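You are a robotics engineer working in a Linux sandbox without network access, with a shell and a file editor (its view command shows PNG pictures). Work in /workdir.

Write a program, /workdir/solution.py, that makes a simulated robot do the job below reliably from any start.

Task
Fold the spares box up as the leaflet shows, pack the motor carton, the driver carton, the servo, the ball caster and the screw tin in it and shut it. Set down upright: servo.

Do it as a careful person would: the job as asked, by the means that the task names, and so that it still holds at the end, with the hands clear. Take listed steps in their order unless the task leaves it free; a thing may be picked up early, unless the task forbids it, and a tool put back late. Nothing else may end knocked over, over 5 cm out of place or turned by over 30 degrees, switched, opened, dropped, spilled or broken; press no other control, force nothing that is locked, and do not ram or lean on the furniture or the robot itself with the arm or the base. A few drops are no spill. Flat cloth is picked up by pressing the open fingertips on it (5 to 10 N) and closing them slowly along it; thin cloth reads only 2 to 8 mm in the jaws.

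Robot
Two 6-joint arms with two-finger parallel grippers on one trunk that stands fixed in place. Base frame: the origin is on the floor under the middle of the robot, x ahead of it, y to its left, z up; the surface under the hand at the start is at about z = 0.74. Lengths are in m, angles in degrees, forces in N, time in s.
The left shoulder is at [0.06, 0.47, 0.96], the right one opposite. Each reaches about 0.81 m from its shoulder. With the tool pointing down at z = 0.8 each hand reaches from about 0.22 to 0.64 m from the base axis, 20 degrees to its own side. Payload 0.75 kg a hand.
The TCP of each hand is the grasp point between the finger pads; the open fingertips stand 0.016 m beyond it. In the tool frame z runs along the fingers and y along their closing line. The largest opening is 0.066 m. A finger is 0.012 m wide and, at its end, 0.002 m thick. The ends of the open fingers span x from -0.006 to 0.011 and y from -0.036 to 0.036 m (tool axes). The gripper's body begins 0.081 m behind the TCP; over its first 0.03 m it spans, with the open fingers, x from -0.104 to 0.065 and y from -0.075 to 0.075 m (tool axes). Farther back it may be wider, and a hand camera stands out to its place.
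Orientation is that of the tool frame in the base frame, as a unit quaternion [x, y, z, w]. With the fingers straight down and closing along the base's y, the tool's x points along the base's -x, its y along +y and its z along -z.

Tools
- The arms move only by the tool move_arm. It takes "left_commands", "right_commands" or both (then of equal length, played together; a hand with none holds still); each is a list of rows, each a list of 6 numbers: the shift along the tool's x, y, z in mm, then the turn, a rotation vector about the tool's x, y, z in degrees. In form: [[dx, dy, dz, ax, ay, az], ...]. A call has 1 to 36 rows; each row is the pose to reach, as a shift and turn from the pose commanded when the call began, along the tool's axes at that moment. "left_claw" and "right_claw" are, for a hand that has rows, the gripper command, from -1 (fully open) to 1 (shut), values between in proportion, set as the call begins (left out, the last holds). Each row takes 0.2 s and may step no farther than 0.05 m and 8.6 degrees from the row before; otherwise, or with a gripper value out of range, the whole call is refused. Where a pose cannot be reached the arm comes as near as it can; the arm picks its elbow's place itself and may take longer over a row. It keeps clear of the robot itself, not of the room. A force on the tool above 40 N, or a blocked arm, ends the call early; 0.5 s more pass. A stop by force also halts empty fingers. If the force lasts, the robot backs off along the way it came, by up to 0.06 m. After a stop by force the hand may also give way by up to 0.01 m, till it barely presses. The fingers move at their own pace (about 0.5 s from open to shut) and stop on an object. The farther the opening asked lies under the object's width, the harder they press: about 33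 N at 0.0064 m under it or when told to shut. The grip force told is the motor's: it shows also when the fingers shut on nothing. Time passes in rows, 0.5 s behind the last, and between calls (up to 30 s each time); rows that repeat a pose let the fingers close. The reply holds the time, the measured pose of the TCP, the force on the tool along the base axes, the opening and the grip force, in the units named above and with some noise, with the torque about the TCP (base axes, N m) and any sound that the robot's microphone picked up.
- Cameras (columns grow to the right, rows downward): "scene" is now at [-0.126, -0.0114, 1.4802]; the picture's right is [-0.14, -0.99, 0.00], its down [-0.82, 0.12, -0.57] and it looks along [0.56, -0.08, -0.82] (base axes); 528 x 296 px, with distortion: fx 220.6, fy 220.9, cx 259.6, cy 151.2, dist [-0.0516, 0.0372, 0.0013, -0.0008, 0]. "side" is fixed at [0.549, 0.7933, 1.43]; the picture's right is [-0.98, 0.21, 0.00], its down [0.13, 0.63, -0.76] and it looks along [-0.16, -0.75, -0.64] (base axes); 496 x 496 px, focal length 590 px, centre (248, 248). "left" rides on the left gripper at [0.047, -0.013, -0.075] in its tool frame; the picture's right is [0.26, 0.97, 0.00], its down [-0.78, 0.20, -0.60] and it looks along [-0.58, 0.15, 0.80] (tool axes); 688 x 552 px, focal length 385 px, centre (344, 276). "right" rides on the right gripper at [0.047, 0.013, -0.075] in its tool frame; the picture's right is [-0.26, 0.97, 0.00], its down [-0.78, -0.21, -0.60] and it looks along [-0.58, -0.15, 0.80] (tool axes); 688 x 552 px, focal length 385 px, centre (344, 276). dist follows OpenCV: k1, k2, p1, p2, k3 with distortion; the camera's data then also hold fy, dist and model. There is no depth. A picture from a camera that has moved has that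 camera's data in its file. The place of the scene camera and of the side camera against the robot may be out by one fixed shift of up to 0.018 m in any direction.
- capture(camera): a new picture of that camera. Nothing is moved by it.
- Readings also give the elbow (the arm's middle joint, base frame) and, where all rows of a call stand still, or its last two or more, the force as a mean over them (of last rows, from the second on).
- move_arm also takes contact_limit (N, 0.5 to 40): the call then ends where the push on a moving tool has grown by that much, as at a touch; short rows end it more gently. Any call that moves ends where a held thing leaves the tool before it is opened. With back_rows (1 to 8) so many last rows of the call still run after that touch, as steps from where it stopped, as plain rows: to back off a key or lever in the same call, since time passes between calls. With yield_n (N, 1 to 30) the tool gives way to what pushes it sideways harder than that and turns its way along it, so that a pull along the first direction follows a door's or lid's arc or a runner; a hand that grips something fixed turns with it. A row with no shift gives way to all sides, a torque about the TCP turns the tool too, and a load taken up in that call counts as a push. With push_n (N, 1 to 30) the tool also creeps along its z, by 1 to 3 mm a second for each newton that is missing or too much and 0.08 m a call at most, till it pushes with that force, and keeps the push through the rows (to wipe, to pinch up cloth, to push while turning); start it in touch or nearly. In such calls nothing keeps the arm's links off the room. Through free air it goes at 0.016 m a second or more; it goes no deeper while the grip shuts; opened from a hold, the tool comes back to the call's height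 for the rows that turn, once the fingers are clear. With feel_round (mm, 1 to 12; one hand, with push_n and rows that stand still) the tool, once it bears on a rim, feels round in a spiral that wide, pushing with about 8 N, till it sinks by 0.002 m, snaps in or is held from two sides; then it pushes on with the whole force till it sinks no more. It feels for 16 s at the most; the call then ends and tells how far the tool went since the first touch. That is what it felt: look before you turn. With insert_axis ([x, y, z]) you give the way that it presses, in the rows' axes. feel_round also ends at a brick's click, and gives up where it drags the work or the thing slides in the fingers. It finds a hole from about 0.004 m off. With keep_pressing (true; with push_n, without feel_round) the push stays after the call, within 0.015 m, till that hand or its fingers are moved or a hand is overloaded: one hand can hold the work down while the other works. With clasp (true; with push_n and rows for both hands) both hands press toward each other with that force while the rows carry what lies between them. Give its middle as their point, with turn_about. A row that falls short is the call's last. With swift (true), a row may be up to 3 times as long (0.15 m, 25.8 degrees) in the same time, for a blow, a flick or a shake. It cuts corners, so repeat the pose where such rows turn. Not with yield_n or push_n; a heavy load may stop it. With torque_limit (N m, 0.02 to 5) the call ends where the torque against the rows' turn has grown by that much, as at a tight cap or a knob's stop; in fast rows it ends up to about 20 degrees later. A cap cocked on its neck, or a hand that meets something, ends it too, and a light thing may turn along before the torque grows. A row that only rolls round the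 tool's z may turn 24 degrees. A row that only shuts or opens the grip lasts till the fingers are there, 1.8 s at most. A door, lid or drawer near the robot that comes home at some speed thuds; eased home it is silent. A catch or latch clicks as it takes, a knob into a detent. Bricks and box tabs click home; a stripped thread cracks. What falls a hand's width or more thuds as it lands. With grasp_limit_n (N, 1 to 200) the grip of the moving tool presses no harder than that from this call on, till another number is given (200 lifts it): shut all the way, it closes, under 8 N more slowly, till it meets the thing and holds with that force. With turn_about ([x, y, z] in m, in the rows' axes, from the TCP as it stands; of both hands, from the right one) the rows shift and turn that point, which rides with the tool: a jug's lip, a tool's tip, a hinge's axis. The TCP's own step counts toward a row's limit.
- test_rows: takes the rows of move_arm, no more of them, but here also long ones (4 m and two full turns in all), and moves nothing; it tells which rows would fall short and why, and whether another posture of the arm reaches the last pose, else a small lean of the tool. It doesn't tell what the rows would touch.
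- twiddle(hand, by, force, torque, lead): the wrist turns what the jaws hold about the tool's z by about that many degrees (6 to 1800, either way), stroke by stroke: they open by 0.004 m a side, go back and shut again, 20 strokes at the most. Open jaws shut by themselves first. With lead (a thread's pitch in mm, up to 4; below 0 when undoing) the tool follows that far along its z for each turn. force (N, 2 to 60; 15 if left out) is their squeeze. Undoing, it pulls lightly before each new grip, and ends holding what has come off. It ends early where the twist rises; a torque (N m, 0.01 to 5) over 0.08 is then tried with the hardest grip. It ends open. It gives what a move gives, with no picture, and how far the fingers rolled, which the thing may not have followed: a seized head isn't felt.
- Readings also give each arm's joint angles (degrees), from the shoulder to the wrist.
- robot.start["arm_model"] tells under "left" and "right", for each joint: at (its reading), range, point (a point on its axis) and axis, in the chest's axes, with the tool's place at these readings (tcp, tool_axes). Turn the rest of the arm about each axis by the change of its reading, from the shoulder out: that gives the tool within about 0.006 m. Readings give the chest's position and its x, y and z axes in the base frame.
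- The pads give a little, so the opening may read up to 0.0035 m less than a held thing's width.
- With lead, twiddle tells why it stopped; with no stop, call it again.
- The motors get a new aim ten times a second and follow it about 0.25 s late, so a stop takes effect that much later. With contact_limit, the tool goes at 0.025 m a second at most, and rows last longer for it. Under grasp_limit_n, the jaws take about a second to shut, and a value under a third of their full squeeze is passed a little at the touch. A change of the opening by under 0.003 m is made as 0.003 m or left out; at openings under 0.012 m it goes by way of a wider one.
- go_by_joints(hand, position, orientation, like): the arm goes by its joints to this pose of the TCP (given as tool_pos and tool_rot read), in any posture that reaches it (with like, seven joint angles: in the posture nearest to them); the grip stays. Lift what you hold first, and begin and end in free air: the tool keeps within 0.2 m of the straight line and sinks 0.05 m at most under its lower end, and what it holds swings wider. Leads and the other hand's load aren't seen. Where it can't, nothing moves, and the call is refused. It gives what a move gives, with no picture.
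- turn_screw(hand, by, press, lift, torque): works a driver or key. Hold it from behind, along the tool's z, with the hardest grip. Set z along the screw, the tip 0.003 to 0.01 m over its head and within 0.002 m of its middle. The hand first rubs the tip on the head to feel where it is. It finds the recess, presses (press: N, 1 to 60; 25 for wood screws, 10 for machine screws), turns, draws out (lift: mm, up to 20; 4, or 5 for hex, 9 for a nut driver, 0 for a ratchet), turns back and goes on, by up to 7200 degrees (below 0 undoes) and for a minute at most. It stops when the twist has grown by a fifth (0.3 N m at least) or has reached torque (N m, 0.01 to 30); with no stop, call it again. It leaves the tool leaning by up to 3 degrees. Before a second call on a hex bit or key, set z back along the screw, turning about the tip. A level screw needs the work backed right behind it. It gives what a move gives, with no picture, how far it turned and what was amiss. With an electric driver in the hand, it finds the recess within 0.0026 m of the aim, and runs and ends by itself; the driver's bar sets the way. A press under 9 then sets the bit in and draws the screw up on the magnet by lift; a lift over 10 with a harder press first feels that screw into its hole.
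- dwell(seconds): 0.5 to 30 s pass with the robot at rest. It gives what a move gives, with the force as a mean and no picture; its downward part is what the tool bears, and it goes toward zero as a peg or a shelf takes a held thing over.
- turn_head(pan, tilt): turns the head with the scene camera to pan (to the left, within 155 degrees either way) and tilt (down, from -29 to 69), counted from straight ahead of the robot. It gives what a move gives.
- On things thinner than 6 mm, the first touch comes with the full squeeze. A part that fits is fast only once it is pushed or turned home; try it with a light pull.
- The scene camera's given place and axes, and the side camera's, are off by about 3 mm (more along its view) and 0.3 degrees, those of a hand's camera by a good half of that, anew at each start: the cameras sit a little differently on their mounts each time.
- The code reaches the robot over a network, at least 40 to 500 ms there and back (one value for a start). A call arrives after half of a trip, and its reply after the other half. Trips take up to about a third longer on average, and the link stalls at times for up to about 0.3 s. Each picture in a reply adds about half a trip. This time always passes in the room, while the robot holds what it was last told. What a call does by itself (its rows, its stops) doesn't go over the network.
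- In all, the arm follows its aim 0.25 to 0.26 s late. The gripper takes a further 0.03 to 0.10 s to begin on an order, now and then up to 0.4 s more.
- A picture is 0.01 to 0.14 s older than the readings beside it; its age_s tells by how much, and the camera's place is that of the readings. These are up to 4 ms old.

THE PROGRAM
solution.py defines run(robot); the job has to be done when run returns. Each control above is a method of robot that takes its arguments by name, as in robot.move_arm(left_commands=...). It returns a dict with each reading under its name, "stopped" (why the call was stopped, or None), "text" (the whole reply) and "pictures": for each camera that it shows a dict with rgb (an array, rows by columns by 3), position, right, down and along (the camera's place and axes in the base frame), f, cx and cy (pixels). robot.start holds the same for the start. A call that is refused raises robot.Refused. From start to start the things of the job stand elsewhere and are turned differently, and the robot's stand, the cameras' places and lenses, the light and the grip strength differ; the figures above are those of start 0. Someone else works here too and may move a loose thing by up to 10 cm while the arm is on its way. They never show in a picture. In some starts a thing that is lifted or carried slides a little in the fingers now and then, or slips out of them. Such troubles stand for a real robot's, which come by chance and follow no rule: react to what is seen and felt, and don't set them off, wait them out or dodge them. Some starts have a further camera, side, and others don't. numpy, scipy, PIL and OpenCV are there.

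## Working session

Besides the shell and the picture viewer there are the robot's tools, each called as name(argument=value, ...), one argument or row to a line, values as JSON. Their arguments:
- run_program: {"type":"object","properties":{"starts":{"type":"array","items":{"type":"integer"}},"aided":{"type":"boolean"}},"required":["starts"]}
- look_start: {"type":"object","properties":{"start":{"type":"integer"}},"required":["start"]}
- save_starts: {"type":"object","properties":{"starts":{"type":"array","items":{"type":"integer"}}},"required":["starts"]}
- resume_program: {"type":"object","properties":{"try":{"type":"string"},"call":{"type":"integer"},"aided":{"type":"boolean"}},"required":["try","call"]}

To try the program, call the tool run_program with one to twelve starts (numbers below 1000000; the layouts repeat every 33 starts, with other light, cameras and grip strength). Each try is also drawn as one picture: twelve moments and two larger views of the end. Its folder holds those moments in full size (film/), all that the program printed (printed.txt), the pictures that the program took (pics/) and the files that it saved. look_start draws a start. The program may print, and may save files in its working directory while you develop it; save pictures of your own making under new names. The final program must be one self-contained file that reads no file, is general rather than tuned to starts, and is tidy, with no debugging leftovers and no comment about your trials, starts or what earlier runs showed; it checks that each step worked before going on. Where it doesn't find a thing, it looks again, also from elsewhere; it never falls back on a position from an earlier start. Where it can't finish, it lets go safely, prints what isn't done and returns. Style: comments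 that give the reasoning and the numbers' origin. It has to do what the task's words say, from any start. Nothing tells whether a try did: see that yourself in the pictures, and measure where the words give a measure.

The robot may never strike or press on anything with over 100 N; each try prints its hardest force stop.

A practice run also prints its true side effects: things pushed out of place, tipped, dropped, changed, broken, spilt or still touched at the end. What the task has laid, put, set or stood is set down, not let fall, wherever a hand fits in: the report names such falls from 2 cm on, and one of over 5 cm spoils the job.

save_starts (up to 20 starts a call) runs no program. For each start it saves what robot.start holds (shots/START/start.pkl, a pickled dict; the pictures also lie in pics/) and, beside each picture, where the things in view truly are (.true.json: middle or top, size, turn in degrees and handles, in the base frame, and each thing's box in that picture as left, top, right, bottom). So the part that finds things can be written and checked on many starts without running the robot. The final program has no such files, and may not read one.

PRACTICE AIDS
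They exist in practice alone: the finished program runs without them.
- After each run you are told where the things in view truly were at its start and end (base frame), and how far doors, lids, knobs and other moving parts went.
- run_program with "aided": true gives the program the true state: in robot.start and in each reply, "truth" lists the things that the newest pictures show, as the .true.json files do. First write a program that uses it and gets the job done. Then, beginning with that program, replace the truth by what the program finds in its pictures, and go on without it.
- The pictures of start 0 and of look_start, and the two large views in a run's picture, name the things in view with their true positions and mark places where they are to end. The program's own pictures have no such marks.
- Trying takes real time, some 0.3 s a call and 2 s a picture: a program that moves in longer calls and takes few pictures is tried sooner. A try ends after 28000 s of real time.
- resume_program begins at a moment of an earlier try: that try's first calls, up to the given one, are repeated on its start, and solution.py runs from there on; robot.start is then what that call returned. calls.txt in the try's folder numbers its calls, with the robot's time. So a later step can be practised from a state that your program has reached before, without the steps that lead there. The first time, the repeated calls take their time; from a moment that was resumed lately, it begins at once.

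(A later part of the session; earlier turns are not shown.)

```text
beginning the step anew: the driver carton has been moved

start 1048: the program ran to its end; ended at 1373 s after 759 calls; force stops 0; side effects: none; picture: runs/079_start1048/film.png
truly, at the start (base frame, m): spares box middle [0.391, 0.063, 0.741], turned -27.0 degrees; motor carton middle [0.595, -0.227, 0.755], turned 42.0 degrees; spares box inside top [0.391, 0.064, 0.743], turned -27.0 degrees; driver carton middle [0.313, -0.236, 0.749], turned -15.0 degrees; servo middle [0.553, -0.144, 0.755], turned -54.0 degrees; ball caster middle [0.507, -0.235, 0.751], turned 51.0 degrees; screw tin middle [0.353, -0.162, 0.75], turned 46.0 degrees; spares box left front ear middle [0.243, 0.023, 0.741], turned to -0.0 degrees (shut 90.0, open 0.0); red plug middle [0.331, -0.33, 0.746], turned -90.0 degrees; red lead middle [0.455, -0.332, 0.743]; orange plug middle [0.331, -0.375, 0.746], turned -90.0 degrees; orange lead middle [0.455, -0.377, 0.743]; spares box front wall middle [0.346, -0.026, 0.741], turned to -0.0 degrees (shut 90.0, open 0.0); spares box left side middle [0.288, 0.114, 0.741], turned to 0.0 degrees (shut 90.0, open 0.0); spares box wall top middle [0.334, -0.049, 0.741], turned to -0.0 degrees (shut 90.0, open 0.0); yellow plug middle [0.331, -0.42, 0.746], turned -90.0 degrees
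truly, at the end (base frame, m): spares box middle [0.358, -0.006, 0.741], turned -1.0 degrees; motor carton middle [0.409, 0.001, 0.758], turned 89.0 degrees; spares box inside top [0.358, -0.004, 0.743], turned -1.0 degrees; driver carton middle [0.312, -0.027, 0.752], turned 89.0 degrees; servo middle [0.364, -0.027, 0.758], turned -92.0 degrees; ball caster middle [0.364, 0.033, 0.754], turned 52.0 degrees; screw tin middle [0.312, 0.035, 0.753], turned 45.0 degrees; green plug middle [0.331, -0.465, 0.746], turned -90.0 degrees; yellow plug middle [0.331, -0.42, 0.746], turned -90.0 degrees; orange plug middle [0.331, -0.375, 0.746], turned -90.0 degrees; green lead middle [0.455, -0.467, 0.743]; yellow lead middle [0.455, -0.422, 0.743]; red plug middle [0.331, -0.33, 0.746], turned -90.0 degrees; orange lead middle [0.455, -0.377, 0.743]; red lead middle [0.455, -0.332, 0.743]; green plug middle [0.579, -0.465, 0.746], turned -90.0 degrees
truly, parts that move: spares box left front ear turns from 90 (shut) to 0 (open) degrees: -0 at the start, -1.1 to 141 on the way, 89.6 at the end; spares box front wall turns from 90 (shut) to 0 (open) degrees: -0 at the start, -0.7 to 91.1 on the way, 89.5 at the end; spares box left side turns from 90 (shut) to 0 (open) degrees: 0 at the start, -0.1 to 134 on the way, 88.6 at the end; spares box wall top turns from 90 (shut) to 0 (open) degrees: -0 at the start, -0.1 to 96.7 on the way, 83.9 at the end; spares box left lid wing turns from 90 (shut) to 0 (open) degrees: 0 at the start, -0.2 to 145.5 on the way, 87.5 at the end; spares box left back ear turns from 90 (shut) to 0 (open) degrees: 0 at the start, 0 to 142.4 on the way, 89.3 at the end; spares box back wall turns from 90 (shut) to 0 (open) degrees: -0 at the start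, -3.7 to 90.6 on the way, 87.2 at the end; spares box lid turns from 90 (shut) to 0 (open) degrees: 0 at the start, -1.4 to 92.8 on the way, 92.8 at the end

start 1049: the program ran to its end; ended at 1505 s after 805 calls; force stops 0; side effects: none; picture: runs/079_start1049/film.png
truly, at the start (base frame, m): spares box middle [0.435, 0.098, 0.741], turned 0.0 degrees; motor carton middle [0.628, -0.105, 0.755], turned -30.0 degrees; spares box inside top [0.434, 0.1, 0.743], turned 0.0 degrees; driver carton middle [0.487, -0.131, 0.749], turned -140.0 degrees; servo middle [0.382, -0.158, 0.755], turned -71.0 degrees; ball caster middle [0.292, -0.205, 0.751], turned -53.0 degrees; screw tin middle [0.321, -0.109, 0.75], turned -80.0 degrees; red lead middle [0.455, -0.282, 0.743]; orange lead middle [0.455, -0.327, 0.743]; red plug middle [0.331, -0.28, 0.746], turned -90.0 degrees; spares box left side middle [0.32, 0.097, 0.741], turned to 0.0 degrees (shut 90.0, open 0.0); orange plug middle [0.331, -0.325, 0.746], turned -90.0 degrees; yellow lead middle [0.455, -0.372, 0.743]; spares box left front ear middle [0.321, -0.004, 0.741], turned to -0.0 degrees (shut 90.0, open 0.0); yellow plug middle [0.331, -0.37, 0.746], turned -90.0 degrees; spares box left back ear middle [0.32, 0.196, 0.741], turned to 0.0 degrees (shut 90.0, open 0.0)
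truly, at the end (base frame, m): spares box middle [0.359, 0.0, 0.741], turned 0.0 degrees; motor carton middle [0.41, 0.004, 0.758], turned 90.0 degrees; spares box inside top [0.359, 0.001, 0.743], turned 0.0 degrees; driver carton middle [0.313, -0.021, 0.752], turned -92.0 degrees; servo middle [0.366, -0.024, 0.758], turned -89.0 degrees; ball caster middle [0.365, 0.039, 0.754], turned -59.0 degrees; screw tin middle [0.314, 0.035, 0.753], turned -66.0 degrees; green plug middle [0.331, -0.415, 0.746], turned -90.0 degrees; yellow plug middle [0.331, -0.37, 0.746], turned -90.0 degrees; green lead middle [0.455, -0.417, 0.743]; orange plug middle [0.331, -0.325, 0.746], turned -90.0 degrees; yellow lead middle [0.455, -0.372, 0.743]; orange lead middle [0.455, -0.327, 0.743]; red plug middle [0.331, -0.28, 0.746], turned -90.0 degrees; red lead middle [0.455, -0.282, 0.743]; green plug middle [0.579, -0.415, 0.746], turned -90.0 degrees
truly, parts that move: spares box left side turns from 90 (shut) to 0 (open) degrees: 0 at the start, -0.1 to 130.5 on the way, 88.6 at the end; spares box left front ear turns from 90 (shut) to 0 (open) degrees: -0 at the start, -0.8 to 140.7 on the way, 89.6 at the end; spares box left back ear turns from 90 (shut) to 0 (open) degrees: 0 at the start, 0 to 142.4 on the way, 89.5 at the end; spares box lid flap turns from 90 (shut) to 0 (open) degrees: 0 at the start, -15.5 to 104.2 on the way, 85.5 at the end; spares box left lid wing turns from 90 (shut) to 0 (open) degrees: 0 at the start, -0.5 to 145 on the way, 87.4 at the end; spares box back wall turns from 90 (shut) to 0 (open) degrees: -0 at the start, -4 to 90.6 on the way, 87.2 at the end; spares box lid turns from 90 (shut) to 0 (open) degrees: 0 at the start, -1.6 to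 92.6 on the way, 92.5 at the end; spares box right back ear turns from 90 (shut) to 0 (open) degrees: 0 at the start, -0.1 to 141.5 on the way, 89.5 at the end

start 1050: the program ran to its end; ended at 1721 s after 832 calls; force stops 0; side effects: none; picture: runs/079_start1050/film.png
truly, at the start (base frame, m): spares box middle [0.473, 0.14, 0.741], turned -6.0 degrees; motor carton middle [0.63, -0.121, 0.755], turned 129.0 degrees; spares box inside top [0.473, 0.142, 0.743], turned -6.0 degrees; driver carton middle [0.486, -0.082, 0.749], turned 173.0 degrees; servo middle [0.456, -0.159, 0.755], turned 44.0 degrees; ball caster middle [0.281, -0.181, 0.751], turned 149.0 degrees; screw tin middle [0.361, -0.147, 0.75], turned 31.0 degrees; spares box left side middle [0.359, 0.153, 0.741], turned to 0.0 degrees (shut 90.0, open 0.0); red plug middle [0.331, -0.28, 0.746], turned -90.0 degrees; spares box left front ear middle [0.348, 0.052, 0.741], turned to -0.0 degrees (shut 90.0, open 0.0); red lead middle [0.455, -0.282, 0.743]; orange plug middle [0.331, -0.325, 0.746], turned -90.0 degrees; spares box left back ear middle [0.37, 0.251, 0.741], turned to 0.0 degrees (shut 90.0, open 0.0); orange lead middle [0.455, -0.327, 0.743]; spares box front wall middle [0.462, 0.042, 0.741], turned to -0.0 degrees (shut 90.0, open 0.0); yellow plug middle [0.331, -0.37, 0.746], turned -90.0 degrees
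truly, at the end (base frame, m): spares box middle [0.361, -0.002, 0.741], turned -1.0 degrees; motor carton middle [0.412, 0.005, 0.758], turned -92.0 degrees; spares box inside top [0.361, -0.001, 0.743], turned -1.0 degrees; driver carton middle [0.315, -0.022, 0.752], turned -91.0 degrees; servo middle [0.368, -0.023, 0.758], turned 91.0 degrees; ball caster middle [0.368, 0.038, 0.754], turned 154.0 degrees; screw tin middle [0.315, 0.037, 0.753], turned 31.0 degrees; green plug middle [0.331, -0.415, 0.746], turned -90.0 degrees; yellow plug middle [0.331, -0.37, 0.746], turned -90.0 degrees; green lead middle [0.455, -0.417, 0.743]; orange plug middle [0.331, -0.325, 0.746], turned -90.0 degrees; yellow lead middle [0.455, -0.372, 0.743]; orange lead middle [0.455, -0.327, 0.743]; red plug middle [0.331, -0.28, 0.746], turned -90.0 degrees; red lead middle [0.455, -0.282, 0.743]; green plug middle [0.579, -0.415, 0.746], turned -90.0 degrees
truly, parts that move: spares box left side turns from 90 (shut) to 0 (open) degrees: 0 at the start, -0.1 to 131 on the way, 88.6 at the end; spares box left front ear turns from 90 (shut) to 0 (open) degrees: -0 at the start, -1.1 to 140.8 on the way, 89.6 at the end; spares box left back ear turns from 90 (shut) to 0 (open) degrees: 0 at the start, 0 to 142.2 on the way, 89.3 at the end; spares box front wall turns from 90 (shut) to 0 (open) degrees: -0 at the start, -0.8 to 91.2 on the way, 89.4 at the end; spares box left lid wing turns from 90 (shut) to 0 (open) degrees: 0 at the start, -0.1 to 146.1 on the way, 87.5 at the end; spares box inner wall turns from 90 (shut) to 0 (open) degrees: 0 at the start, -0.1 to 109.2 on the way, 95.8 at the end; spares box lid flap turns from 90 (shut) to 0 (open) degrees: 0 at the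 start, -15.9 to 104 on the way, 85.3 at the end; spares box back wall turns from 90 (shut) to 0 (open) degrees: -0 at the start, -4.5 to 90.6 on the way, 87.1 at the end
beginning the step anew: the driver carton has been moved

start 1051: the program ran to its end; ended at 1538 s after 771 calls; force stops 0; side effects: none; picture: runs/079_start1051/film.png
truly, at the start (base frame, m): spares box middle [0.441, 0.067, 0.741], turned 1.0 degrees; motor carton middle [0.566, -0.214, 0.755], turned -89.0 degrees; spares box inside top [0.441, 0.069, 0.743], turned 1.0 degrees; driver carton middle [0.663, -0.211, 0.749], turned -44.0 degrees; servo middle [0.453, -0.246, 0.755], turned 126.0 degrees; ball caster middle [0.46, -0.176, 0.751], turned -131.0 degrees; screw tin middle [0.315, -0.143, 0.75], turned 30.0 degrees; orange lead middle [0.455, -0.377, 0.743]; red lead middle [0.455, -0.332, 0.743]; yellow lead middle [0.455, -0.422, 0.743]; green lead middle [0.455, -0.467, 0.743]; orange plug middle [0.579, -0.375, 0.746], turned -90.0 degrees; red plug middle [0.579, -0.33, 0.746], turned -90.0 degrees; yellow plug middle [0.579, -0.42, 0.746], turned -90.0 degrees; orange plug middle [0.331, -0.375, 0.746], turned -90.0 degrees; red plug middle [0.331, -0.33, 0.746], turned -90.0 degrees
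truly, at the end (base frame, m): spares box middle [0.354, -0.005, 0.741], turned -1.0 degrees; motor carton middle [0.407, 0.0, 0.758], turned -91.0 degrees; spares box inside top [0.354, -0.003, 0.743], turned -1.0 degrees; driver carton middle [0.309, -0.021, 0.752], turned 88.0 degrees; servo middle [0.361, -0.024, 0.758], turned 89.0 degrees; ball caster middle [0.361, 0.037, 0.754], turned -132.0 degrees; screw tin middle [0.31, 0.031, 0.753], turned 29.0 degrees; green plug middle [0.331, -0.465, 0.746], turned -90.0 degrees; yellow plug middle [0.331, -0.42, 0.746], turned -90.0 degrees; orange plug middle [0.331, -0.375, 0.746], turned -90.0 degrees; green lead middle [0.455, -0.467, 0.743]; yellow lead middle [0.455, -0.422, 0.743]; red plug middle [0.331, -0.33, 0.746], turned -90.0 degrees; orange lead middle [0.455, -0.377, 0.743]; red lead middle [0.455, -0.332, 0.743]; green plug middle [0.579, -0.465, 0.746], turned -90.0 degrees
truly, parts that move: spares box lid flap turns from 90 (shut) to 0 (open) degrees: 0 at the start, -14.8 to 107.1 on the way, 87 at the end; spares box back wall turns from 90 (shut) to 0 (open) degrees: -0 at the start, -1.8 to 90.6 on the way, 87.1 at the end; spares box lid turns from 90 (shut) to 0 (open) degrees: 0 at the start, -8 to 92.5 on the way, 92.5 at the end; spares box left back ear turns from 90 (shut) to 0 (open) degrees: 0 at the start, 0 to 142.2 on the way, 89.3 at the end; spares box left lid wing turns from 90 (shut) to 0 (open) degrees: 0 at the start, -0.6 to 141.5 on the way, 87.4 at the end; spares box right back ear turns from 90 (shut) to 0 (open) degrees: 0 at the start, 0 to 142.1 on the way, 89.3 at the end; spares box left side turns from 90 (shut) to 0 (open) degrees: 0 at the start, -0.1 to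 130.4 on the way, 88.6 at the end; spares box right lid wing turns from 90 (shut) to 0 (open) degrees: 0 at the start, 0 to 144.9 on the way, 87.4 at the end

start 1052: the program ran to its end; ended at 1673 s after 889 calls; force stops 0; side effects: none; picture: runs/079_start1052/film.png
truly, at the start (base frame, m): spares box middle [0.437, 0.299, 0.741], turned 24.0 degrees; motor carton middle [0.531, -0.027, 0.755], turned -164.0 degrees; spares box inside top [0.437, 0.301, 0.743], turned 24.0 degrees; driver carton middle [0.383, -0.127, 0.749], turned 79.0 degrees; servo middle [0.551, 0.057, 0.755], turned -178.0 degrees; ball caster middle [0.271, 0.001, 0.751], turned 55.0 degrees; screw tin middle [0.399, -0.011, 0.75], turned 163.0 degrees; spares box back wall middle [0.397, 0.39, 0.741], turned to -0.0 degrees (shut 90.0, open 0.0); spares box left back ear middle [0.293, 0.342, 0.741], turned to 0.0 degrees (shut 90.0, open 0.0); spares box right back ear middle [0.501, 0.436, 0.741], turned to 0.0 degrees (shut 90.0, open 0.0); spares box lid middle [0.358, 0.475, 0.741], turned to -0.0 degrees (shut 90.0, open 0.0); spares box left side middle [0.333, 0.252, 0.741], turned to 0.0 degrees (shut 90.0, open 0.0); spares box right side middle [0.541, 0.346, 0.741], turned to 0.0 degrees (shut 90.0, open 0.0); spares box left lid wing middle [0.262, 0.435, 0.741], turned to 0.0 degrees (shut 90.0, open 0.0); spares box front wall middle [0.478, 0.208, 0.741], turned to -0.0 degrees (shut 90.0, open 0.0); spares box right lid wing middle [0.452, 0.521, 0.741], turned to 0.0 degrees (shut 90.0, open 0.0)
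truly, at the end (base frame, m): spares box middle [0.355, -0.003, 0.741], turned -1.0 degrees; motor carton middle [0.407, 0.005, 0.758], turned -91.0 degrees; spares box inside top [0.355, -0.001, 0.743], turned -1.0 degrees; driver carton middle [0.309, -0.023, 0.752], turned 87.0 degrees; servo middle [0.362, -0.023, 0.758], turned -90.0 degrees; ball caster middle [0.362, 0.037, 0.754], turned 85.0 degrees; screw tin middle [0.31, 0.036, 0.753], turned 169.0 degrees; green plug middle [0.331, -0.315, 0.746], turned -90.0 degrees; green lead middle [0.455, -0.317, 0.743]; yellow plug middle [0.331, -0.27, 0.746], turned -90.0 degrees; yellow lead middle [0.455, -0.272, 0.743]; orange plug middle [0.331, -0.225, 0.746], turned -90.0 degrees; orange lead middle [0.455, -0.227, 0.743]; green plug middle [0.579, -0.315, 0.746], turned -90.0 degrees; red plug middle [0.331, -0.18, 0.746], turned -90.0 degrees; yellow plug middle [0.579, -0.27, 0.746], turned -90.0 degrees
truly, parts that move: spares box back wall turns from 90 (shut) to 0 (open) degrees: -0 at the start, -9.5 to 90.6 on the way, 87.5 at the end; spares box left back ear turns from 90 (shut) to 0 (open) degrees: 0 at the start, 0 to 142.2 on the way, 89.4 at the end; spares box right back ear turns from 90 (shut) to 0 (open) degrees: 0 at the start, 0 to 142.2 on the way, 89.4 at the end; spares box lid turns from 90 (shut) to 0 (open) degrees: -0 at the start, -0.6 to 92.4 on the way, 92.4 at the end; spares box left side turns from 90 (shut) to 0 (open) degrees: 0 at the start, -0.1 to 130.8 on the way, 89.1 at the end; spares box right side turns from 90 (shut) to 0 (open) degrees: 0 at the start, -0.1 to 131.1 on the way, 89.1 at the end; spares box left lid wing turns from 90 (shut) to 0 (open) degrees: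 0 at the start, 0 to 145.9 on the way, 87.5 at the end; spares box front wall turns from 90 (shut) to 0 (open) degrees: -0 at the start, -2 to 91.3 on the way, 89.4 at the end
beginning the step anew: the motor carton has been moved
```

```bash
cd /workdir; for d in runs/079_start*; do echo "== $d"; cat $d/printed.txt | cut -c1-250; done; cd v; python t_last.py 079; cat t_last.py; ls ../runs/079_start1045 ../runs/079_start1045/film
```

```text
== runs/079_start1041
== runs/079_start1042
beginning the step anew: stopped in row 1 (left hand): the force on the tool passed its limit at 40 N (the readings are from after the stop); the commanded pose is now the measured one
== runs/079_start1043
== runs/079_start1044
== runs/079_start1045
== runs/079_start1046
== runs/079_start1047
beginning the step anew: the driver carton has been moved
== runs/079_start1048
== runs/079_start1049
== runs/079_start1050
beginning the step anew: the driver carton has been moved
== runs/079_start1051
== runs/079_start1052
beginning the step anew: the motor carton has been moved
"""t_last.py NNN : for each start of an unaided run, the last in-box picture and the last scene/left pictures"""
import sys,glob,json,cv2,numpy as np,os
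tiles=[]
for d in sorted(glob.glob('/workdir/runs/%s_*'%sys.argv[1])):
    if len(sys.argv)>2 and d.split('start')[-1] not in sys.argv[2:]: continue
    def load(f):
        j=json.load(open(f[:-4]+'.json')) if os.path.exists(f[:-4]+'.json') else None
        return cv2.imread(f),j
    def crop(f,P,w):
        im,j=load(f);Q=np.array([j['right'],j['down'],j['along']])@(np.array(P)-j['position'])
        x,y=(Q[:2]/Q[2]*j['f']+(j['cx'],j['cy'])).astype(int);r=int(w*j['f']/Q[2]);x=np.clip(x,0,im.shape[1]);y=np.clip(y,0,im.shape[0])
        return cv2.resize(np.pad(im,((r,r),(r,r),(0,0)))[y:y+2*r,x:x+2*r],(240,240),interpolation=cv2.INTER_AREA)
    key=lambda f:int(os.path.basename(f).split('_')[0])
    R=sorted(glob.glob(d+'/pics/*_right.png'),key=key);L=sorted(glob.glob(d+'/pics/*_left.png'),key=key)
    def sees(f):
        j=load(f)[1]
        if not j: return False
        Q=np.array([j['right'],j['down'],j['along']])@(np.array([.36,0.01,.75])-j['position']);return Q[2]>0.2 and np.all(abs(Q[:2]/Q[2]-(0,-.15))<.3)
    r=next(f for f in R[::-1] if sees(f));l=next(f for f in L[::-1] if os.path.exists(f[:-4]+'.json'))
    t=np.vstack([crop(r,(.36,0.01,.76),.12),crop(l,(.36,0.01,.77),.14)]);cv2.putText(t,d.split('start')[-1],(4,18),0,.6,(0,255,255),2);tiles.append(t)
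while len(tiles)%6: tiles.append(tiles[0]*0)
cv2.imwrite('/workdir/pics/t.png',np.vstack([np.hstack(tiles[i:i+6]) for i in range(0,len(tiles),6)]))
../runs/079_start1045:
calls.txt
film
film.png
pics
printed.txt
solution.py

../runs/079_start1045/film:
00_0s.png
01_489s.png
02_808s.png
03_951s.png
04_1084s.png
05_1163s.png
06_1203s.png
07_1276s.png
08_1353s.png
09_1393s.png
10_1476s.png
11_1489s.png
```

View /workdir/pics/t.png

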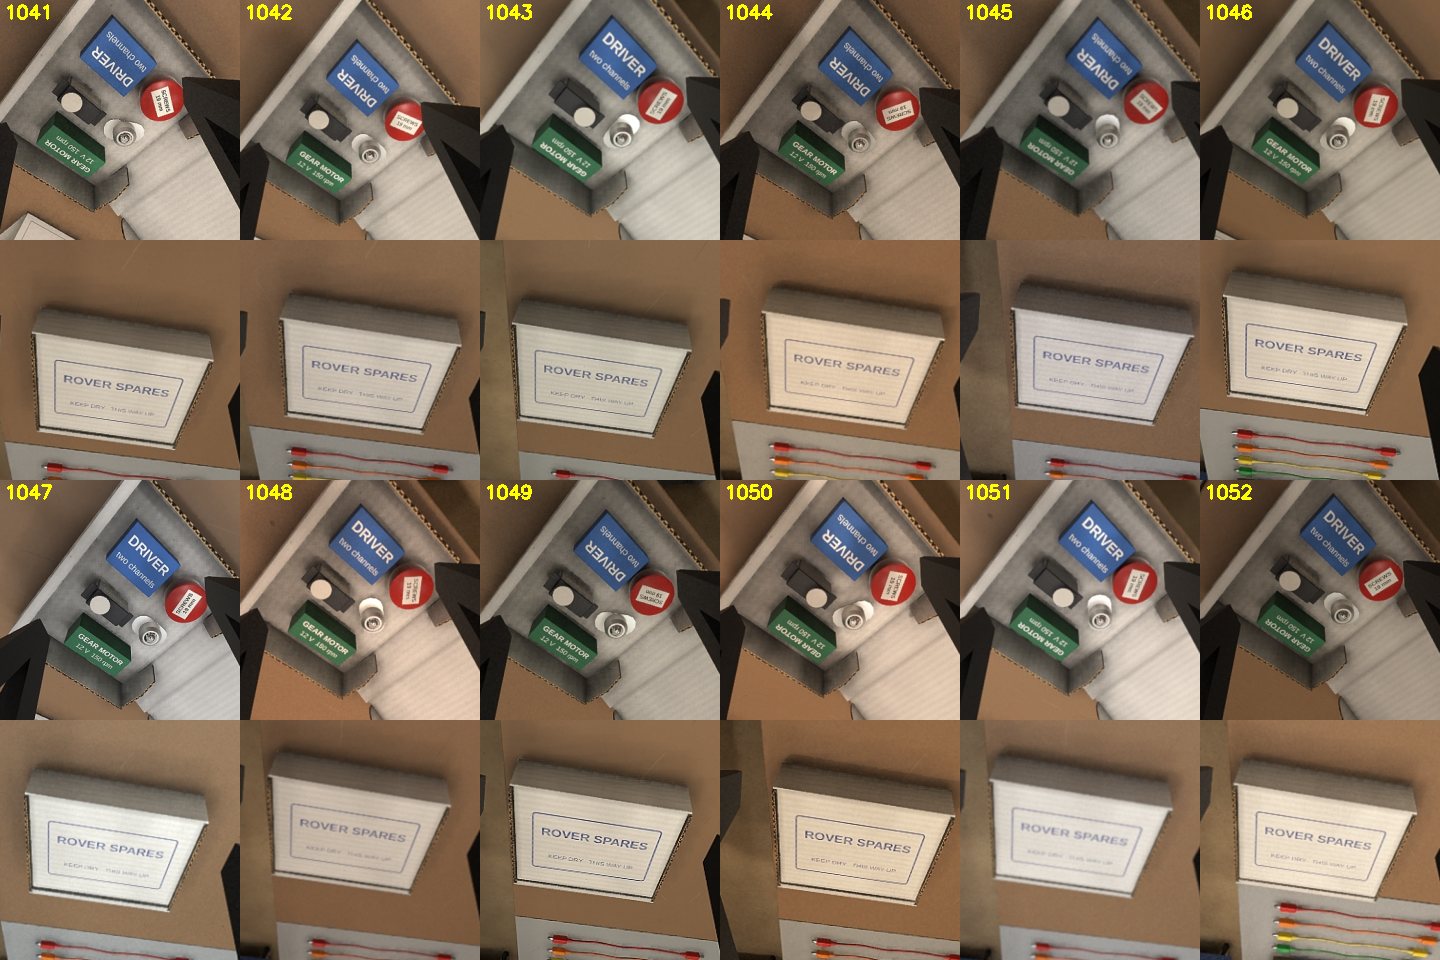

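View /workdir/runs/079_start1045/film.png

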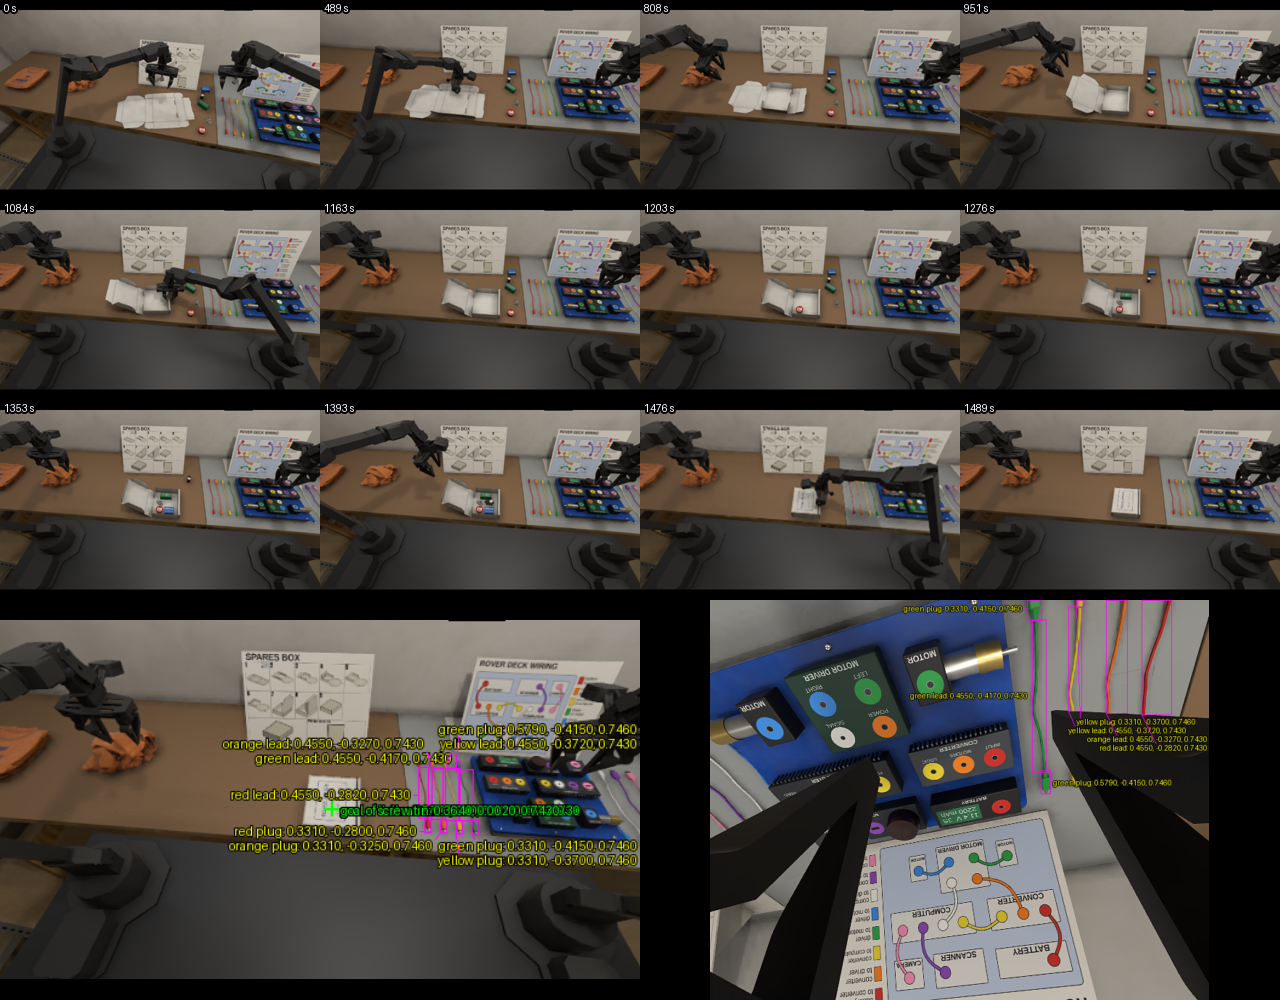

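run_program(
  starts=[1053,1054,1055,1056,1057,1058,1059,1060,1061,1062,1063,1064],
)

```text
start 1053: the program ran to its end; ended at 1811 s after 784 calls; force stops 0; side effects: none; picture: runs/080_start1053/film.png
truly, at the start (base frame, m): spares box middle [0.416, -0.039, 0.741], turned 6.0 degrees; motor carton middle [0.556, -0.265, 0.755], turned 115.0 degrees; spares box inside top [0.416, -0.037, 0.743], turned 6.0 degrees; driver carton middle [0.462, -0.276, 0.749], turned 13.0 degrees; servo middle [0.66, -0.171, 0.755], turned 114.0 degrees; ball caster middle [0.66, -0.259, 0.751], turned 177.0 degrees; screw tin middle [0.301, -0.25, 0.75], turned -87.0 degrees; spares box left side middle [0.303, -0.05, 0.741], turned to 0.0 degrees (shut 90.0, open 0.0); spares box left back ear middle [0.293, 0.048, 0.741], turned to 0.0 degrees (shut 90.0, open 0.0); spares box back wall middle [0.407, 0.06, 0.741], turned to -0.0 degrees (shut 90.0, open 0.0); spares box left front ear middle [0.313, -0.151, 0.741], turned to -0.0 degrees (shut 90.0, open 0.0); spares box left lid wing middle [0.294, 0.146, 0.741], turned to 0.0 degrees (shut 90.0, open 0.0); spares box front wall middle [0.426, -0.138, 0.741], turned to -0.0 degrees (shut 90.0, open 0.0); spares box lid middle [0.397, 0.154, 0.741], turned to 0.0 degrees (shut 90.0, open 0.0); spares box wall top middle [0.428, -0.163, 0.741], turned to -0.0 degrees (shut 90.0, open 0.0); spares box inner wall middle [0.431, -0.189, 0.741], turned to 0.0 degrees (shut 90.0, open 0.0)
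truly, at the end (base frame, m): spares box middle [0.357, -0.001, 0.741], turned -2.0 degrees; motor carton middle [0.408, 0.006, 0.758], turned 89.0 degrees; spares box inside top [0.357, 0.0, 0.743], turned -2.0 degrees; driver carton middle [0.312, -0.021, 0.752], turned 90.0 degrees; servo middle [0.363, -0.023, 0.758], turned -91.0 degrees; ball caster middle [0.363, 0.043, 0.754], turned -156.0 degrees; screw tin middle [0.311, 0.039, 0.753], turned -89.0 degrees; green plug middle [0.331, -0.515, 0.746], turned -90.0 degrees; yellow plug middle [0.331, -0.47, 0.746], turned -90.0 degrees; orange plug middle [0.331, -0.425, 0.746], turned -90.0 degrees; red plug middle [0.331, -0.38, 0.746], turned -90.0 degrees; green lead middle [0.455, -0.517, 0.743]; yellow lead middle [0.455, -0.472, 0.743]; orange lead middle [0.455, -0.427, 0.743]; red lead middle [0.455, -0.382, 0.743]; orange t-shirt middle [0.533, 0.64, 0.77], its own corners (two of the hem, then the upper outer ends) [[0.456, 0.66, 0.742], [0.522, 0.611, 0.745], [0.521, 0.554, 0.741], [0.478, 0.729, 0.741]], the middle of its top edge [0.632, 0.615, 0.749], 18% lying open
truly, parts that move: spares box left side turns from 90 (shut) to 0 (open) degrees: 0 at the start, -0.3 to 130.6 on the way, 88.8 at the end; spares box left back ear turns from 90 (shut) to 0 (open) degrees: 0 at the start, 0 to 142.9 on the way, 89.4 at the end; spares box back wall turns from 90 (shut) to 0 (open) degrees: -0 at the start, -3.9 to 90.6 on the way, 87.7 at the end; spares box left front ear turns from 90 (shut) to 0 (open) degrees: -0 at the start, -1.6 to 140.4 on the way, 89.6 at the end; spares box left lid wing turns from 90 (shut) to 0 (open) degrees: 0 at the start, -0.3 to 144.6 on the way, 87.5 at the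 end; spares box front wall turns from 90 (shut) to 0 (open) degrees: -0 at the start, -0.5 to 91.4 on the way, 89.4 at the end; spares box lid turns from 90 (shut) to 0 (open) degrees: 0 at the start, -0.7 to 92.1 on the way, 92.1 at the end; spares box wall top turns from 90 (shut) to 0 (open) degrees: -0 at the start, -0.1 to 96.4 on the way, 84.6 at the end

start 1054: the program ran to its end; ended at 2049 s after 946 calls; force stops 0; side effects: none; picture: runs/080_start1054/film.png
truly, at the start (base frame, m): spares box middle [0.383, 0.235, 0.741], turned 16.0 degrees; motor carton middle [0.547, -0.06, 0.755], turned 22.0 degrees; spares box inside top [0.383, 0.237, 0.743], turned 16.0 degrees; driver carton middle [0.403, -0.006, 0.749], turned -151.0 degrees; servo middle [0.293, -0.127, 0.755], turned 9.0 degrees; ball caster middle [0.275, -0.001, 0.751], turned 32.0 degrees; screw tin middle [0.381, -0.098, 0.75], turned -97.0 degrees; red plug middle [0.281, -0.18, 0.746], turned -90.0 degrees; spares box left side middle [0.274, 0.203, 0.741], turned to 0.0 degrees (shut 90.0, open 0.0); spares box front wall middle [0.411, 0.14, 0.741], turned to -0.0 degrees (shut 90.0, open 0.0); spares box back wall middle [0.356, 0.33, 0.741], turned to -0.0 degrees (shut 90.0, open 0.0); spares box left front ear middle [0.302, 0.105, 0.741], turned to -0.0 degrees (shut 90.0, open 0.0); spares box left back ear middle [0.247, 0.298, 0.741], turned to 0.0 degrees (shut 90.0, open 0.0); spares box wall top middle [0.418, 0.115, 0.741], turned to -0.0 degrees (shut 90.0, open 0.0); orange plug middle [0.281, -0.225, 0.746], turned -90.0 degrees; red lead middle [0.405, -0.182, 0.743]
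truly, at the end (base frame, m): spares box middle [0.358, -0.003, 0.741], turned -1.0 degrees; motor carton middle [0.409, 0.005, 0.758], turned 89.0 degrees; spares box inside top [0.358, -0.001, 0.743], turned -1.0 degrees; driver carton middle [0.313, -0.021, 0.752], turned -91.0 degrees; servo middle [0.362, -0.017, 0.758], turned 90.0 degrees; ball caster middle [0.366, 0.039, 0.754], turned -1.0 degrees; screw tin middle [0.311, 0.036, 0.753], turned -105.0 degrees; green plug middle [0.281, -0.315, 0.746], turned -90.0 degrees; green lead middle [0.405, -0.317, 0.743]; yellow plug middle [0.281, -0.27, 0.746], turned -90.0 degrees; yellow lead middle [0.405, -0.272, 0.743]; green plug middle [0.529, -0.315, 0.746], turned -90.0 degrees; orange plug middle [0.281, -0.225, 0.746], turned -90.0 degrees; orange lead middle [0.405, -0.227, 0.743]; wiring chart middle [0.689, -0.525, 0.873], turned -90.0 degrees; yellow plug middle [0.529, -0.27, 0.746], turned -90.0 degrees
truly, parts that move: spares box left side turns from 90 (shut) to 0 (open) degrees: 0 at the start, -0.1 to 130.7 on the way, 89.3 at the end; spares box front wall turns from 90 (shut) to 0 (open) degrees: -0 at the start, -1.7 to 91.4 on the way, 89.4 at the end; spares box back wall turns from 90 (shut) to 0 (open) degrees: -0 at the start, -5.7 to 90.6 on the way, 87.5 at the end; spares box left front ear turns from 90 (shut) to 0 (open) degrees: -0 at the start, -1.2 to 141.3 on the way, 89.6 at the end; spares box left back ear turns from 90 (shut) to 0 (open) degrees: 0 at the start, 0 to 142.1 on the way, 89.4 at the end; spares box wall top turns from 90 (shut) to 0 (open) degrees: -0 at the start, -0.2 to 95.2 on the way, 85 at the end; spares box lid flap turns from 90 (shut) to 0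 (open) degrees: 0 at the start, -15.6 to 106.7 on the way, 84.4 at the end; spares box lid turns from 90 (shut) to 0 (open) degrees: 0 at the start, -0.7 to 93.7 on the way, 93.7 at the end
beginning the step anew: stopped in row 6 (right hand): the held thing left the tool; the commanded pose is now the measured one

start 1055: the program ran to its end; ended at 1750 s after 815 calls; force stops 0; side effects: none; picture: runs/080_start1055/film.png
truly, at the start (base frame, m): spares box middle [0.447, 0.084, 0.741], turned -22.0 degrees; motor carton middle [0.628, -0.182, 0.755], turned 50.0 degrees; spares box inside top [0.448, 0.086, 0.743], turned -22.0 degrees; driver carton middle [0.606, -0.079, 0.749], turned -125.0 degrees; servo middle [0.356, -0.121, 0.755], turned 23.0 degrees; ball caster middle [0.466, -0.192, 0.751], turned 38.0 degrees; screw tin middle [0.373, -0.19, 0.75], turned -13.0 degrees; spares box left side middle [0.341, 0.126, 0.741], turned to 0.0 degrees (shut 90.0, open 0.0); spares box left front ear middle [0.303, 0.032, 0.741], turned to -0.0 degrees (shut 90.0, open 0.0); red plug middle [0.381, -0.28, 0.746], turned -90.0 degrees; orange plug middle [0.381, -0.325, 0.746], turned -90.0 degrees; spares box front wall middle [0.41, -0.008, 0.741], turned to -0.0 degrees (shut 90.0, open 0.0); yellow plug middle [0.381, -0.37, 0.746], turned -90.0 degrees; spares box left back ear middle [0.377, 0.218, 0.741], turned to 0.0 degrees (shut 90.0, open 0.0); spares box wall top middle [0.401, -0.032, 0.741], turned to -0.0 degrees (shut 90.0, open 0.0); red lead middle [0.505, -0.282, 0.743]
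truly, at the end (base frame, m): spares box middle [0.374, -0.001, 0.741], turned 0.0 degrees; motor carton middle [0.427, 0.007, 0.758], turned 91.0 degrees; spares box inside top [0.374, 0.0, 0.743], turned 0.0 degrees; driver carton middle [0.328, -0.024, 0.752], turned -90.0 degrees; servo middle [0.382, -0.022, 0.758], turned 90.0 degrees; ball caster middle [0.381, 0.037, 0.754], turned 26.0 degrees; screw tin middle [0.329, 0.038, 0.753], turned -13.0 degrees; green plug middle [0.381, -0.415, 0.746], turned -90.0 degrees; yellow plug middle [0.381, -0.37, 0.746], turned -90.0 degrees; orange plug middle [0.381, -0.325, 0.746], turned -90.0 degrees; green lead middle [0.505, -0.417, 0.743]; yellow lead middle [0.505, -0.372, 0.743]; red plug middle [0.381, -0.28, 0.746], turned -90.0 degrees; orange lead middle [0.505, -0.327, 0.743]; red lead middle [0.505, -0.282, 0.743]; green plug middle [0.629, -0.415, 0.746], turned -90.0 degrees
truly, parts that move: spares box left side turns from 90 (shut) to 0 (open) degrees: 0 at the start, -0.1 to 130.8 on the way, 88.8 at the end; spares box left front ear turns from 90 (shut) to 0 (open) degrees: -0 at the start, -1.7 to 141 on the way, 89.6 at the end; spares box front wall turns from 90 (shut) to 0 (open) degrees: -0 at the start, -0.5 to 91.1 on the way, 89.4 at the end; spares box left back ear turns from 90 (shut) to 0 (open) degrees: 0 at the start, 0 to 142.6 on the way, 90.3 at the end; spares box wall top turns from 90 (shut) to 0 (open) degrees: -0 at the start, -0.1 to 97.4 on the way, 85.9 at the end; spares box left lid wing turns from 90 (shut) to 0 (open) degrees: 0 at the start, -0.1 to 143.5 on the way, 87.5 at the end; spares box lid flap turns from 90 (shut) to 0 (open) degrees: 0 at the start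, -15.5 to 110.1 on the way, 85.9 at the end; spares box back wall turns from 90 (shut) to 0 (open) degrees: -0 at the start, -3.5 to 90.6 on the way, 87.7 at the end

start 1056: the program ran to its end; ended at 1450 s after 809 calls; force stops 0; side effects: none; picture: runs/080_start1056/film.png
truly, at the start (base frame, m): spares box middle [0.387, 0.093, 0.741], turned -21.0 degrees; motor carton middle [0.637, -0.116, 0.755], turned 4.0 degrees; spares box inside top [0.388, 0.095, 0.743], turned -21.0 degrees; driver carton middle [0.627, -0.183, 0.749], turned 158.0 degrees; servo middle [0.398, -0.131, 0.755], turned -71.0 degrees; ball caster middle [0.308, -0.104, 0.751], turned -174.0 degrees; screw tin middle [0.315, -0.173, 0.75], turned 165.0 degrees; red plug middle [0.331, -0.28, 0.746], turned -90.0 degrees; red lead middle [0.455, -0.282, 0.743]; orange plug middle [0.331, -0.325, 0.746], turned -90.0 degrees; orange lead middle [0.455, -0.327, 0.743]; yellow plug middle [0.331, -0.37, 0.746], turned -90.0 degrees; yellow lead middle [0.455, -0.372, 0.743]; spares box left side middle [0.28, 0.133, 0.741], turned to 0.0 degrees (shut 90.0, open 0.0); spares box inner wall middle [0.334, -0.048, 0.741], turned to 0.0 degrees (shut 90.0, open 0.0); spares box left back ear middle [0.315, 0.225, 0.741], turned to 0.0 degrees (shut 90.0, open 0.0)
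truly, at the end (base frame, m): spares box middle [0.359, -0.001, 0.741], turned -1.0 degrees; motor carton middle [0.413, 0.005, 0.758], turned 88.0 degrees; spares box inside top [0.359, 0.0, 0.743], turned -1.0 degrees; driver carton middle [0.311, -0.019, 0.752], turned -92.0 degrees; servo middle [0.364, -0.019, 0.758], turned -91.0 degrees; ball caster middle [0.366, 0.039, 0.754], turned -173.0 degrees; screw tin middle [0.312, 0.038, 0.753], turned 165.0 degrees; green plug middle [0.331, -0.415, 0.746], turned -90.0 degrees; yellow plug middle [0.331, -0.37, 0.746], turned -90.0 degrees; green lead middle [0.455, -0.417, 0.743]; orange plug middle [0.331, -0.325, 0.746], turned -90.0 degrees; yellow lead middle [0.455, -0.372, 0.743]; orange lead middle [0.455, -0.327, 0.743]; red plug middle [0.331, -0.28, 0.746], turned -90.0 degrees; red lead middle [0.455, -0.282, 0.743]; green plug middle [0.579, -0.415, 0.746], turned -90.0 degrees
truly, parts that move: spares box left side turns from 90 (shut) to 0 (open) degrees: 0 at the start, -0.1 to 131.4 on the way, 88.7 at the end; spares box inner wall turns from 90 (shut) to 0 (open) degrees: 0 at the start, 0 to 109.2 on the way, 95 at the end; spares box left back ear turns from 90 (shut) to 0 (open) degrees: 0 at the start, 0 to 142.1 on the way, 89.5 at the end; spares box right front ear turns from 90 (shut) to 0 (open) degrees: -0 at the start, -0 to 140.9 on the way, 89.6 at the end; spares box left lid wing turns from 90 (shut) to 0 (open) degrees: 0 at the start, -0.2 to 145.7 on the way, 87.5 at the end; spares box lid flap turns from 90 (shut) to 0 (open) degrees: 0 at the start, -14.9 to 103.7 on the way, 85.2 at the end; spares box back wall turns from 90 (shut) to 0 (open) degrees: -0 at the start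, -5.1 to 90.6 on the way, 87.2 at the end; spares box lid turns from 90 (shut) to 0 (open) degrees: 0 at the start, -0.5 to 92.9 on the way, 92.9 at the end

start 1057: the program ran to its end; ended at 1453 s after 798 calls; force stops 0; side effects: none; picture: runs/080_start1057/film.png
truly, at the start (base frame, m): spares box middle [0.421, 0.02, 0.741], turned -11.0 degrees; motor carton middle [0.689, -0.227, 0.755], turned 96.0 degrees; spares box inside top [0.422, 0.022, 0.743], turned -11.0 degrees; driver carton middle [0.583, -0.258, 0.749], turned -175.0 degrees; servo middle [0.5, -0.241, 0.755], turned -101.0 degrees; ball caster middle [0.375, -0.223, 0.751], turned -18.0 degrees; screw tin middle [0.277, -0.206, 0.75], turned 168.0 degrees; spares box left side middle [0.309, 0.042, 0.741], turned to 0.0 degrees (shut 90.0, open 0.0); spares box left back ear middle [0.329, 0.139, 0.741], turned to 0.0 degrees (shut 90.0, open 0.0); red plug middle [0.331, -0.38, 0.746], turned -90.0 degrees; spares box back wall middle [0.44, 0.118, 0.741], turned to -0.0 degrees (shut 90.0, open 0.0); red lead middle [0.455, -0.382, 0.743]; spares box left front ear middle [0.29, -0.058, 0.741], turned to -0.0 degrees (shut 90.0, open 0.0); orange plug middle [0.331, -0.425, 0.746], turned -90.0 degrees; spares box front wall middle [0.402, -0.077, 0.741], turned to -0.0 degrees (shut 90.0, open 0.0); orange lead middle [0.455, -0.427, 0.743]
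truly, at the end (base frame, m): spares box middle [0.358, 0.001, 0.741], turned 0.0 degrees; motor carton middle [0.41, 0.009, 0.758], turned 90.0 degrees; spares box inside top [0.358, 0.003, 0.743], turned 0.0 degrees; driver carton middle [0.312, -0.019, 0.752], turned -92.0 degrees; servo middle [0.362, -0.019, 0.758], turned -90.0 degrees; ball caster middle [0.365, 0.042, 0.754], turned -24.0 degrees; screw tin middle [0.313, 0.038, 0.753], turned -171.0 degrees; green plug middle [0.331, -0.515, 0.746], turned -90.0 degrees; yellow plug middle [0.331, -0.47, 0.746], turned -90.0 degrees; orange plug middle [0.331, -0.425, 0.746], turned -90.0 degrees; red plug middle [0.331, -0.38, 0.746], turned -90.0 degrees; green lead middle [0.455, -0.517, 0.743]; yellow lead middle [0.455, -0.472, 0.743]; orange lead middle [0.455, -0.427, 0.743]; red lead middle [0.455, -0.382, 0.743]; orange t-shirt middle [0.533, 0.64, 0.77], its own corners (two of the hem, then the upper outer ends) [[0.456, 0.66, 0.742], [0.522, 0.611, 0.745], [0.521, 0.554, 0.741], [0.478, 0.729, 0.741]], the middle of its top edge [0.632, 0.615, 0.749], 18% lying open
truly, parts that move: spares box left side turns from 90 (shut) to 0 (open) degrees: 0 at the start, -0.1 to 130 on the way, 88.7 at the end; spares box left back ear turns from 90 (shut) to 0 (open) degrees: 0 at the start, 0 to 142.5 on the way, 89.6 at the end; spares box back wall turns from 90 (shut) to 0 (open) degrees: -0 at the start, -1.4 to 90.6 on the way, 87.4 at the end; spares box left front ear turns from 90 (shut) to 0 (open) degrees: -0 at the start, -1.8 to 140.4 on the way, 89.6 at the end; spares box front wall turns from 90 (shut) to 0 (open) degrees: -0 at the start, -1.4 to 91.2 on the way, 89.5 at the end; spares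 box inner wall turns from 90 (shut) to 0 (open) degrees: 0 at the start, 0 to 109.3 on the way, 97.1 at the end; spares box lid turns from 90 (shut) to 0 (open) degrees: 0 at the start, -2.5 to 92.6 on the way, 92.6 at the end; spares box left lid wing turns from 90 (shut) to 0 (open) degrees: 0 at the start, -0.4 to 144 on the way, 87.5 at the end
beginning the step anew: the screw tin has been moved

start 1058: the program ran to its end; ended at 1427 s after 793 calls; force stops 0; side effects: none; picture: runs/080_start1058/film.png
truly, at the start (base frame, m): spares box middle [0.472, 0.051, 0.741], turned 7.0 degrees; motor carton middle [0.592, -0.204, 0.755], turned 101.0 degrees; spares box inside top [0.471, 0.053, 0.743], turned 7.0 degrees; driver carton middle [0.698, -0.168, 0.749], turned -162.0 degrees; servo middle [0.515, -0.178, 0.755], turned -170.0 degrees; ball caster middle [0.365, -0.178, 0.751], turned -113.0 degrees; screw tin middle [0.309, -0.072, 0.75], turned -150.0 degrees; spares box left side middle [0.358, 0.037, 0.741], turned to 0.0 degrees (shut 90.0, open 0.0); spares box left back ear middle [0.346, 0.135, 0.741], turned to 0.0 degrees (shut 90.0, open 0.0); spares box left front ear middle [0.371, -0.064, 0.741], turned to -0.0 degrees (shut 90.0, open 0.0); spares box back wall middle [0.459, 0.15, 0.741], turned to -0.0 degrees (shut 90.0, open 0.0); spares box front wall middle [0.484, -0.047, 0.741], turned to -0.0 degrees (shut 90.0, open 0.0); spares box left lid wing middle [0.344, 0.233, 0.741], turned to 0.0 degrees (shut 90.0, open 0.0); spares box wall top middle [0.487, -0.073, 0.741], turned to -0.0 degrees (shut 90.0, open 0.0); red lead middle [0.455, -0.282, 0.743]; red plug middle [0.331, -0.28, 0.746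], turned -90.0 degrees
truly, at the end (base frame, m): spares box middle [0.361, 0.0, 0.741], turned -1.0 degrees; motor carton middle [0.414, 0.007, 0.758], turned 88.0 degrees; spares box inside top [0.361, 0.002, 0.743], turned -1.0 degrees; driver carton middle [0.317, -0.02, 0.752], turned -90.0 degrees; servo middle [0.368, -0.022, 0.758], turned -90.0 degrees; ball caster middle [0.369, 0.037, 0.754], turned -127.0 degrees; screw tin middle [0.318, 0.038, 0.753], turned -146.0 degrees; green plug middle [0.331, -0.415, 0.746], turned -90.0 degrees; yellow plug middle [0.331, -0.37, 0.746], turned -90.0 degrees; green lead middle [0.455, -0.417, 0.743]; orange plug middle [0.331, -0.325, 0.746], turned -90.0 degrees; yellow lead middle [0.455, -0.372, 0.743]; orange lead middle [0.455, -0.327, 0.743]; red plug middle [0.331, -0.28, 0.746], turned -90.0 degrees; red lead middle [0.455, -0.282, 0.743]; green plug middle [0.579, -0.415, 0.746], turned -90.0 degrees
truly, parts that move: spares box left side turns from 90 (shut) to 0 (open) degrees: 0 at the start, -0.1 to 130.2 on the way, 88.6 at the end; spares box left back ear turns from 90 (shut) to 0 (open) degrees: 0 at the start, 0 to 142.1 on the way, 89.3 at the end; spares box left front ear turns from 90 (shut) to 0 (open) degrees: -0 at the start, -1.1 to 140.3 on the way, 89.6 at the end; spares box back wall turns from 90 (shut) to 0 (open) degrees: -0 at the start, -2.6 to 90.6 on the way, 87.4 at the end; spares box front wall turns from 90 (shut) to 0 (open) degrees: -0 at the start, -0.7 to 91.4 on the way, 89.5 at the end; spares box left lid wing turns from 90 (shut) to 0 (open) degrees: 0 at the start, -0.3 to 142.8 on the way, 87.5 at the end; spares box wall top turns from 90 (shut) to 0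 (open) degrees: -0 at the start, -0.1 to 97.1 on the way, 83.4 at the end; spares box lid flap turns from 90 (shut) to 0 (open) degrees: 0 at the start, -14.6 to 105 on the way, 85.3 at the end

start 1059: the program ran to its end; ended at 1667 s after 781 calls; force stops 0; side effects: none; picture: runs/080_start1059/film.png
truly, at the start (base frame, m): spares box middle [0.398, 0.08, 0.741], turned 22.0 degrees; motor carton middle [0.649, -0.155, 0.755], turned 26.0 degrees; spares box inside top [0.397, 0.082, 0.743], turned 22.0 degrees; driver carton middle [0.488, -0.167, 0.749], turned 162.0 degrees; servo middle [0.308, -0.098, 0.755], turned -99.0 degrees; ball caster middle [0.373, -0.154, 0.751], turned -132.0 degrees; screw tin middle [0.305, -0.167, 0.75], turned -6.0 degrees; spares box back wall middle [0.36, 0.172, 0.741], turned to -0.0 degrees (shut 90.0, open 0.0); spares box left back ear middle [0.255, 0.128, 0.741], turned to 0.0 degrees (shut 90.0, open 0.0); spares box left side middle [0.292, 0.037, 0.741], turned to 0.0 degrees (shut 90.0, open 0.0); red plug middle [0.331, -0.28, 0.746], turned -90.0 degrees; spares box lid middle [0.325, 0.259, 0.741], turned to 0.0 degrees (shut 90.0, open 0.0); orange plug middle [0.331, -0.325, 0.746], turned -90.0 degrees; spares box left lid wing middle [0.227, 0.222, 0.741], turned to 0.0 degrees (shut 90.0, open 0.0); red lead middle [0.455, -0.282, 0.743]; spares box right back ear middle [0.466, 0.214, 0.741], turned to 0.0 degrees (shut 90.0, open 0.0)
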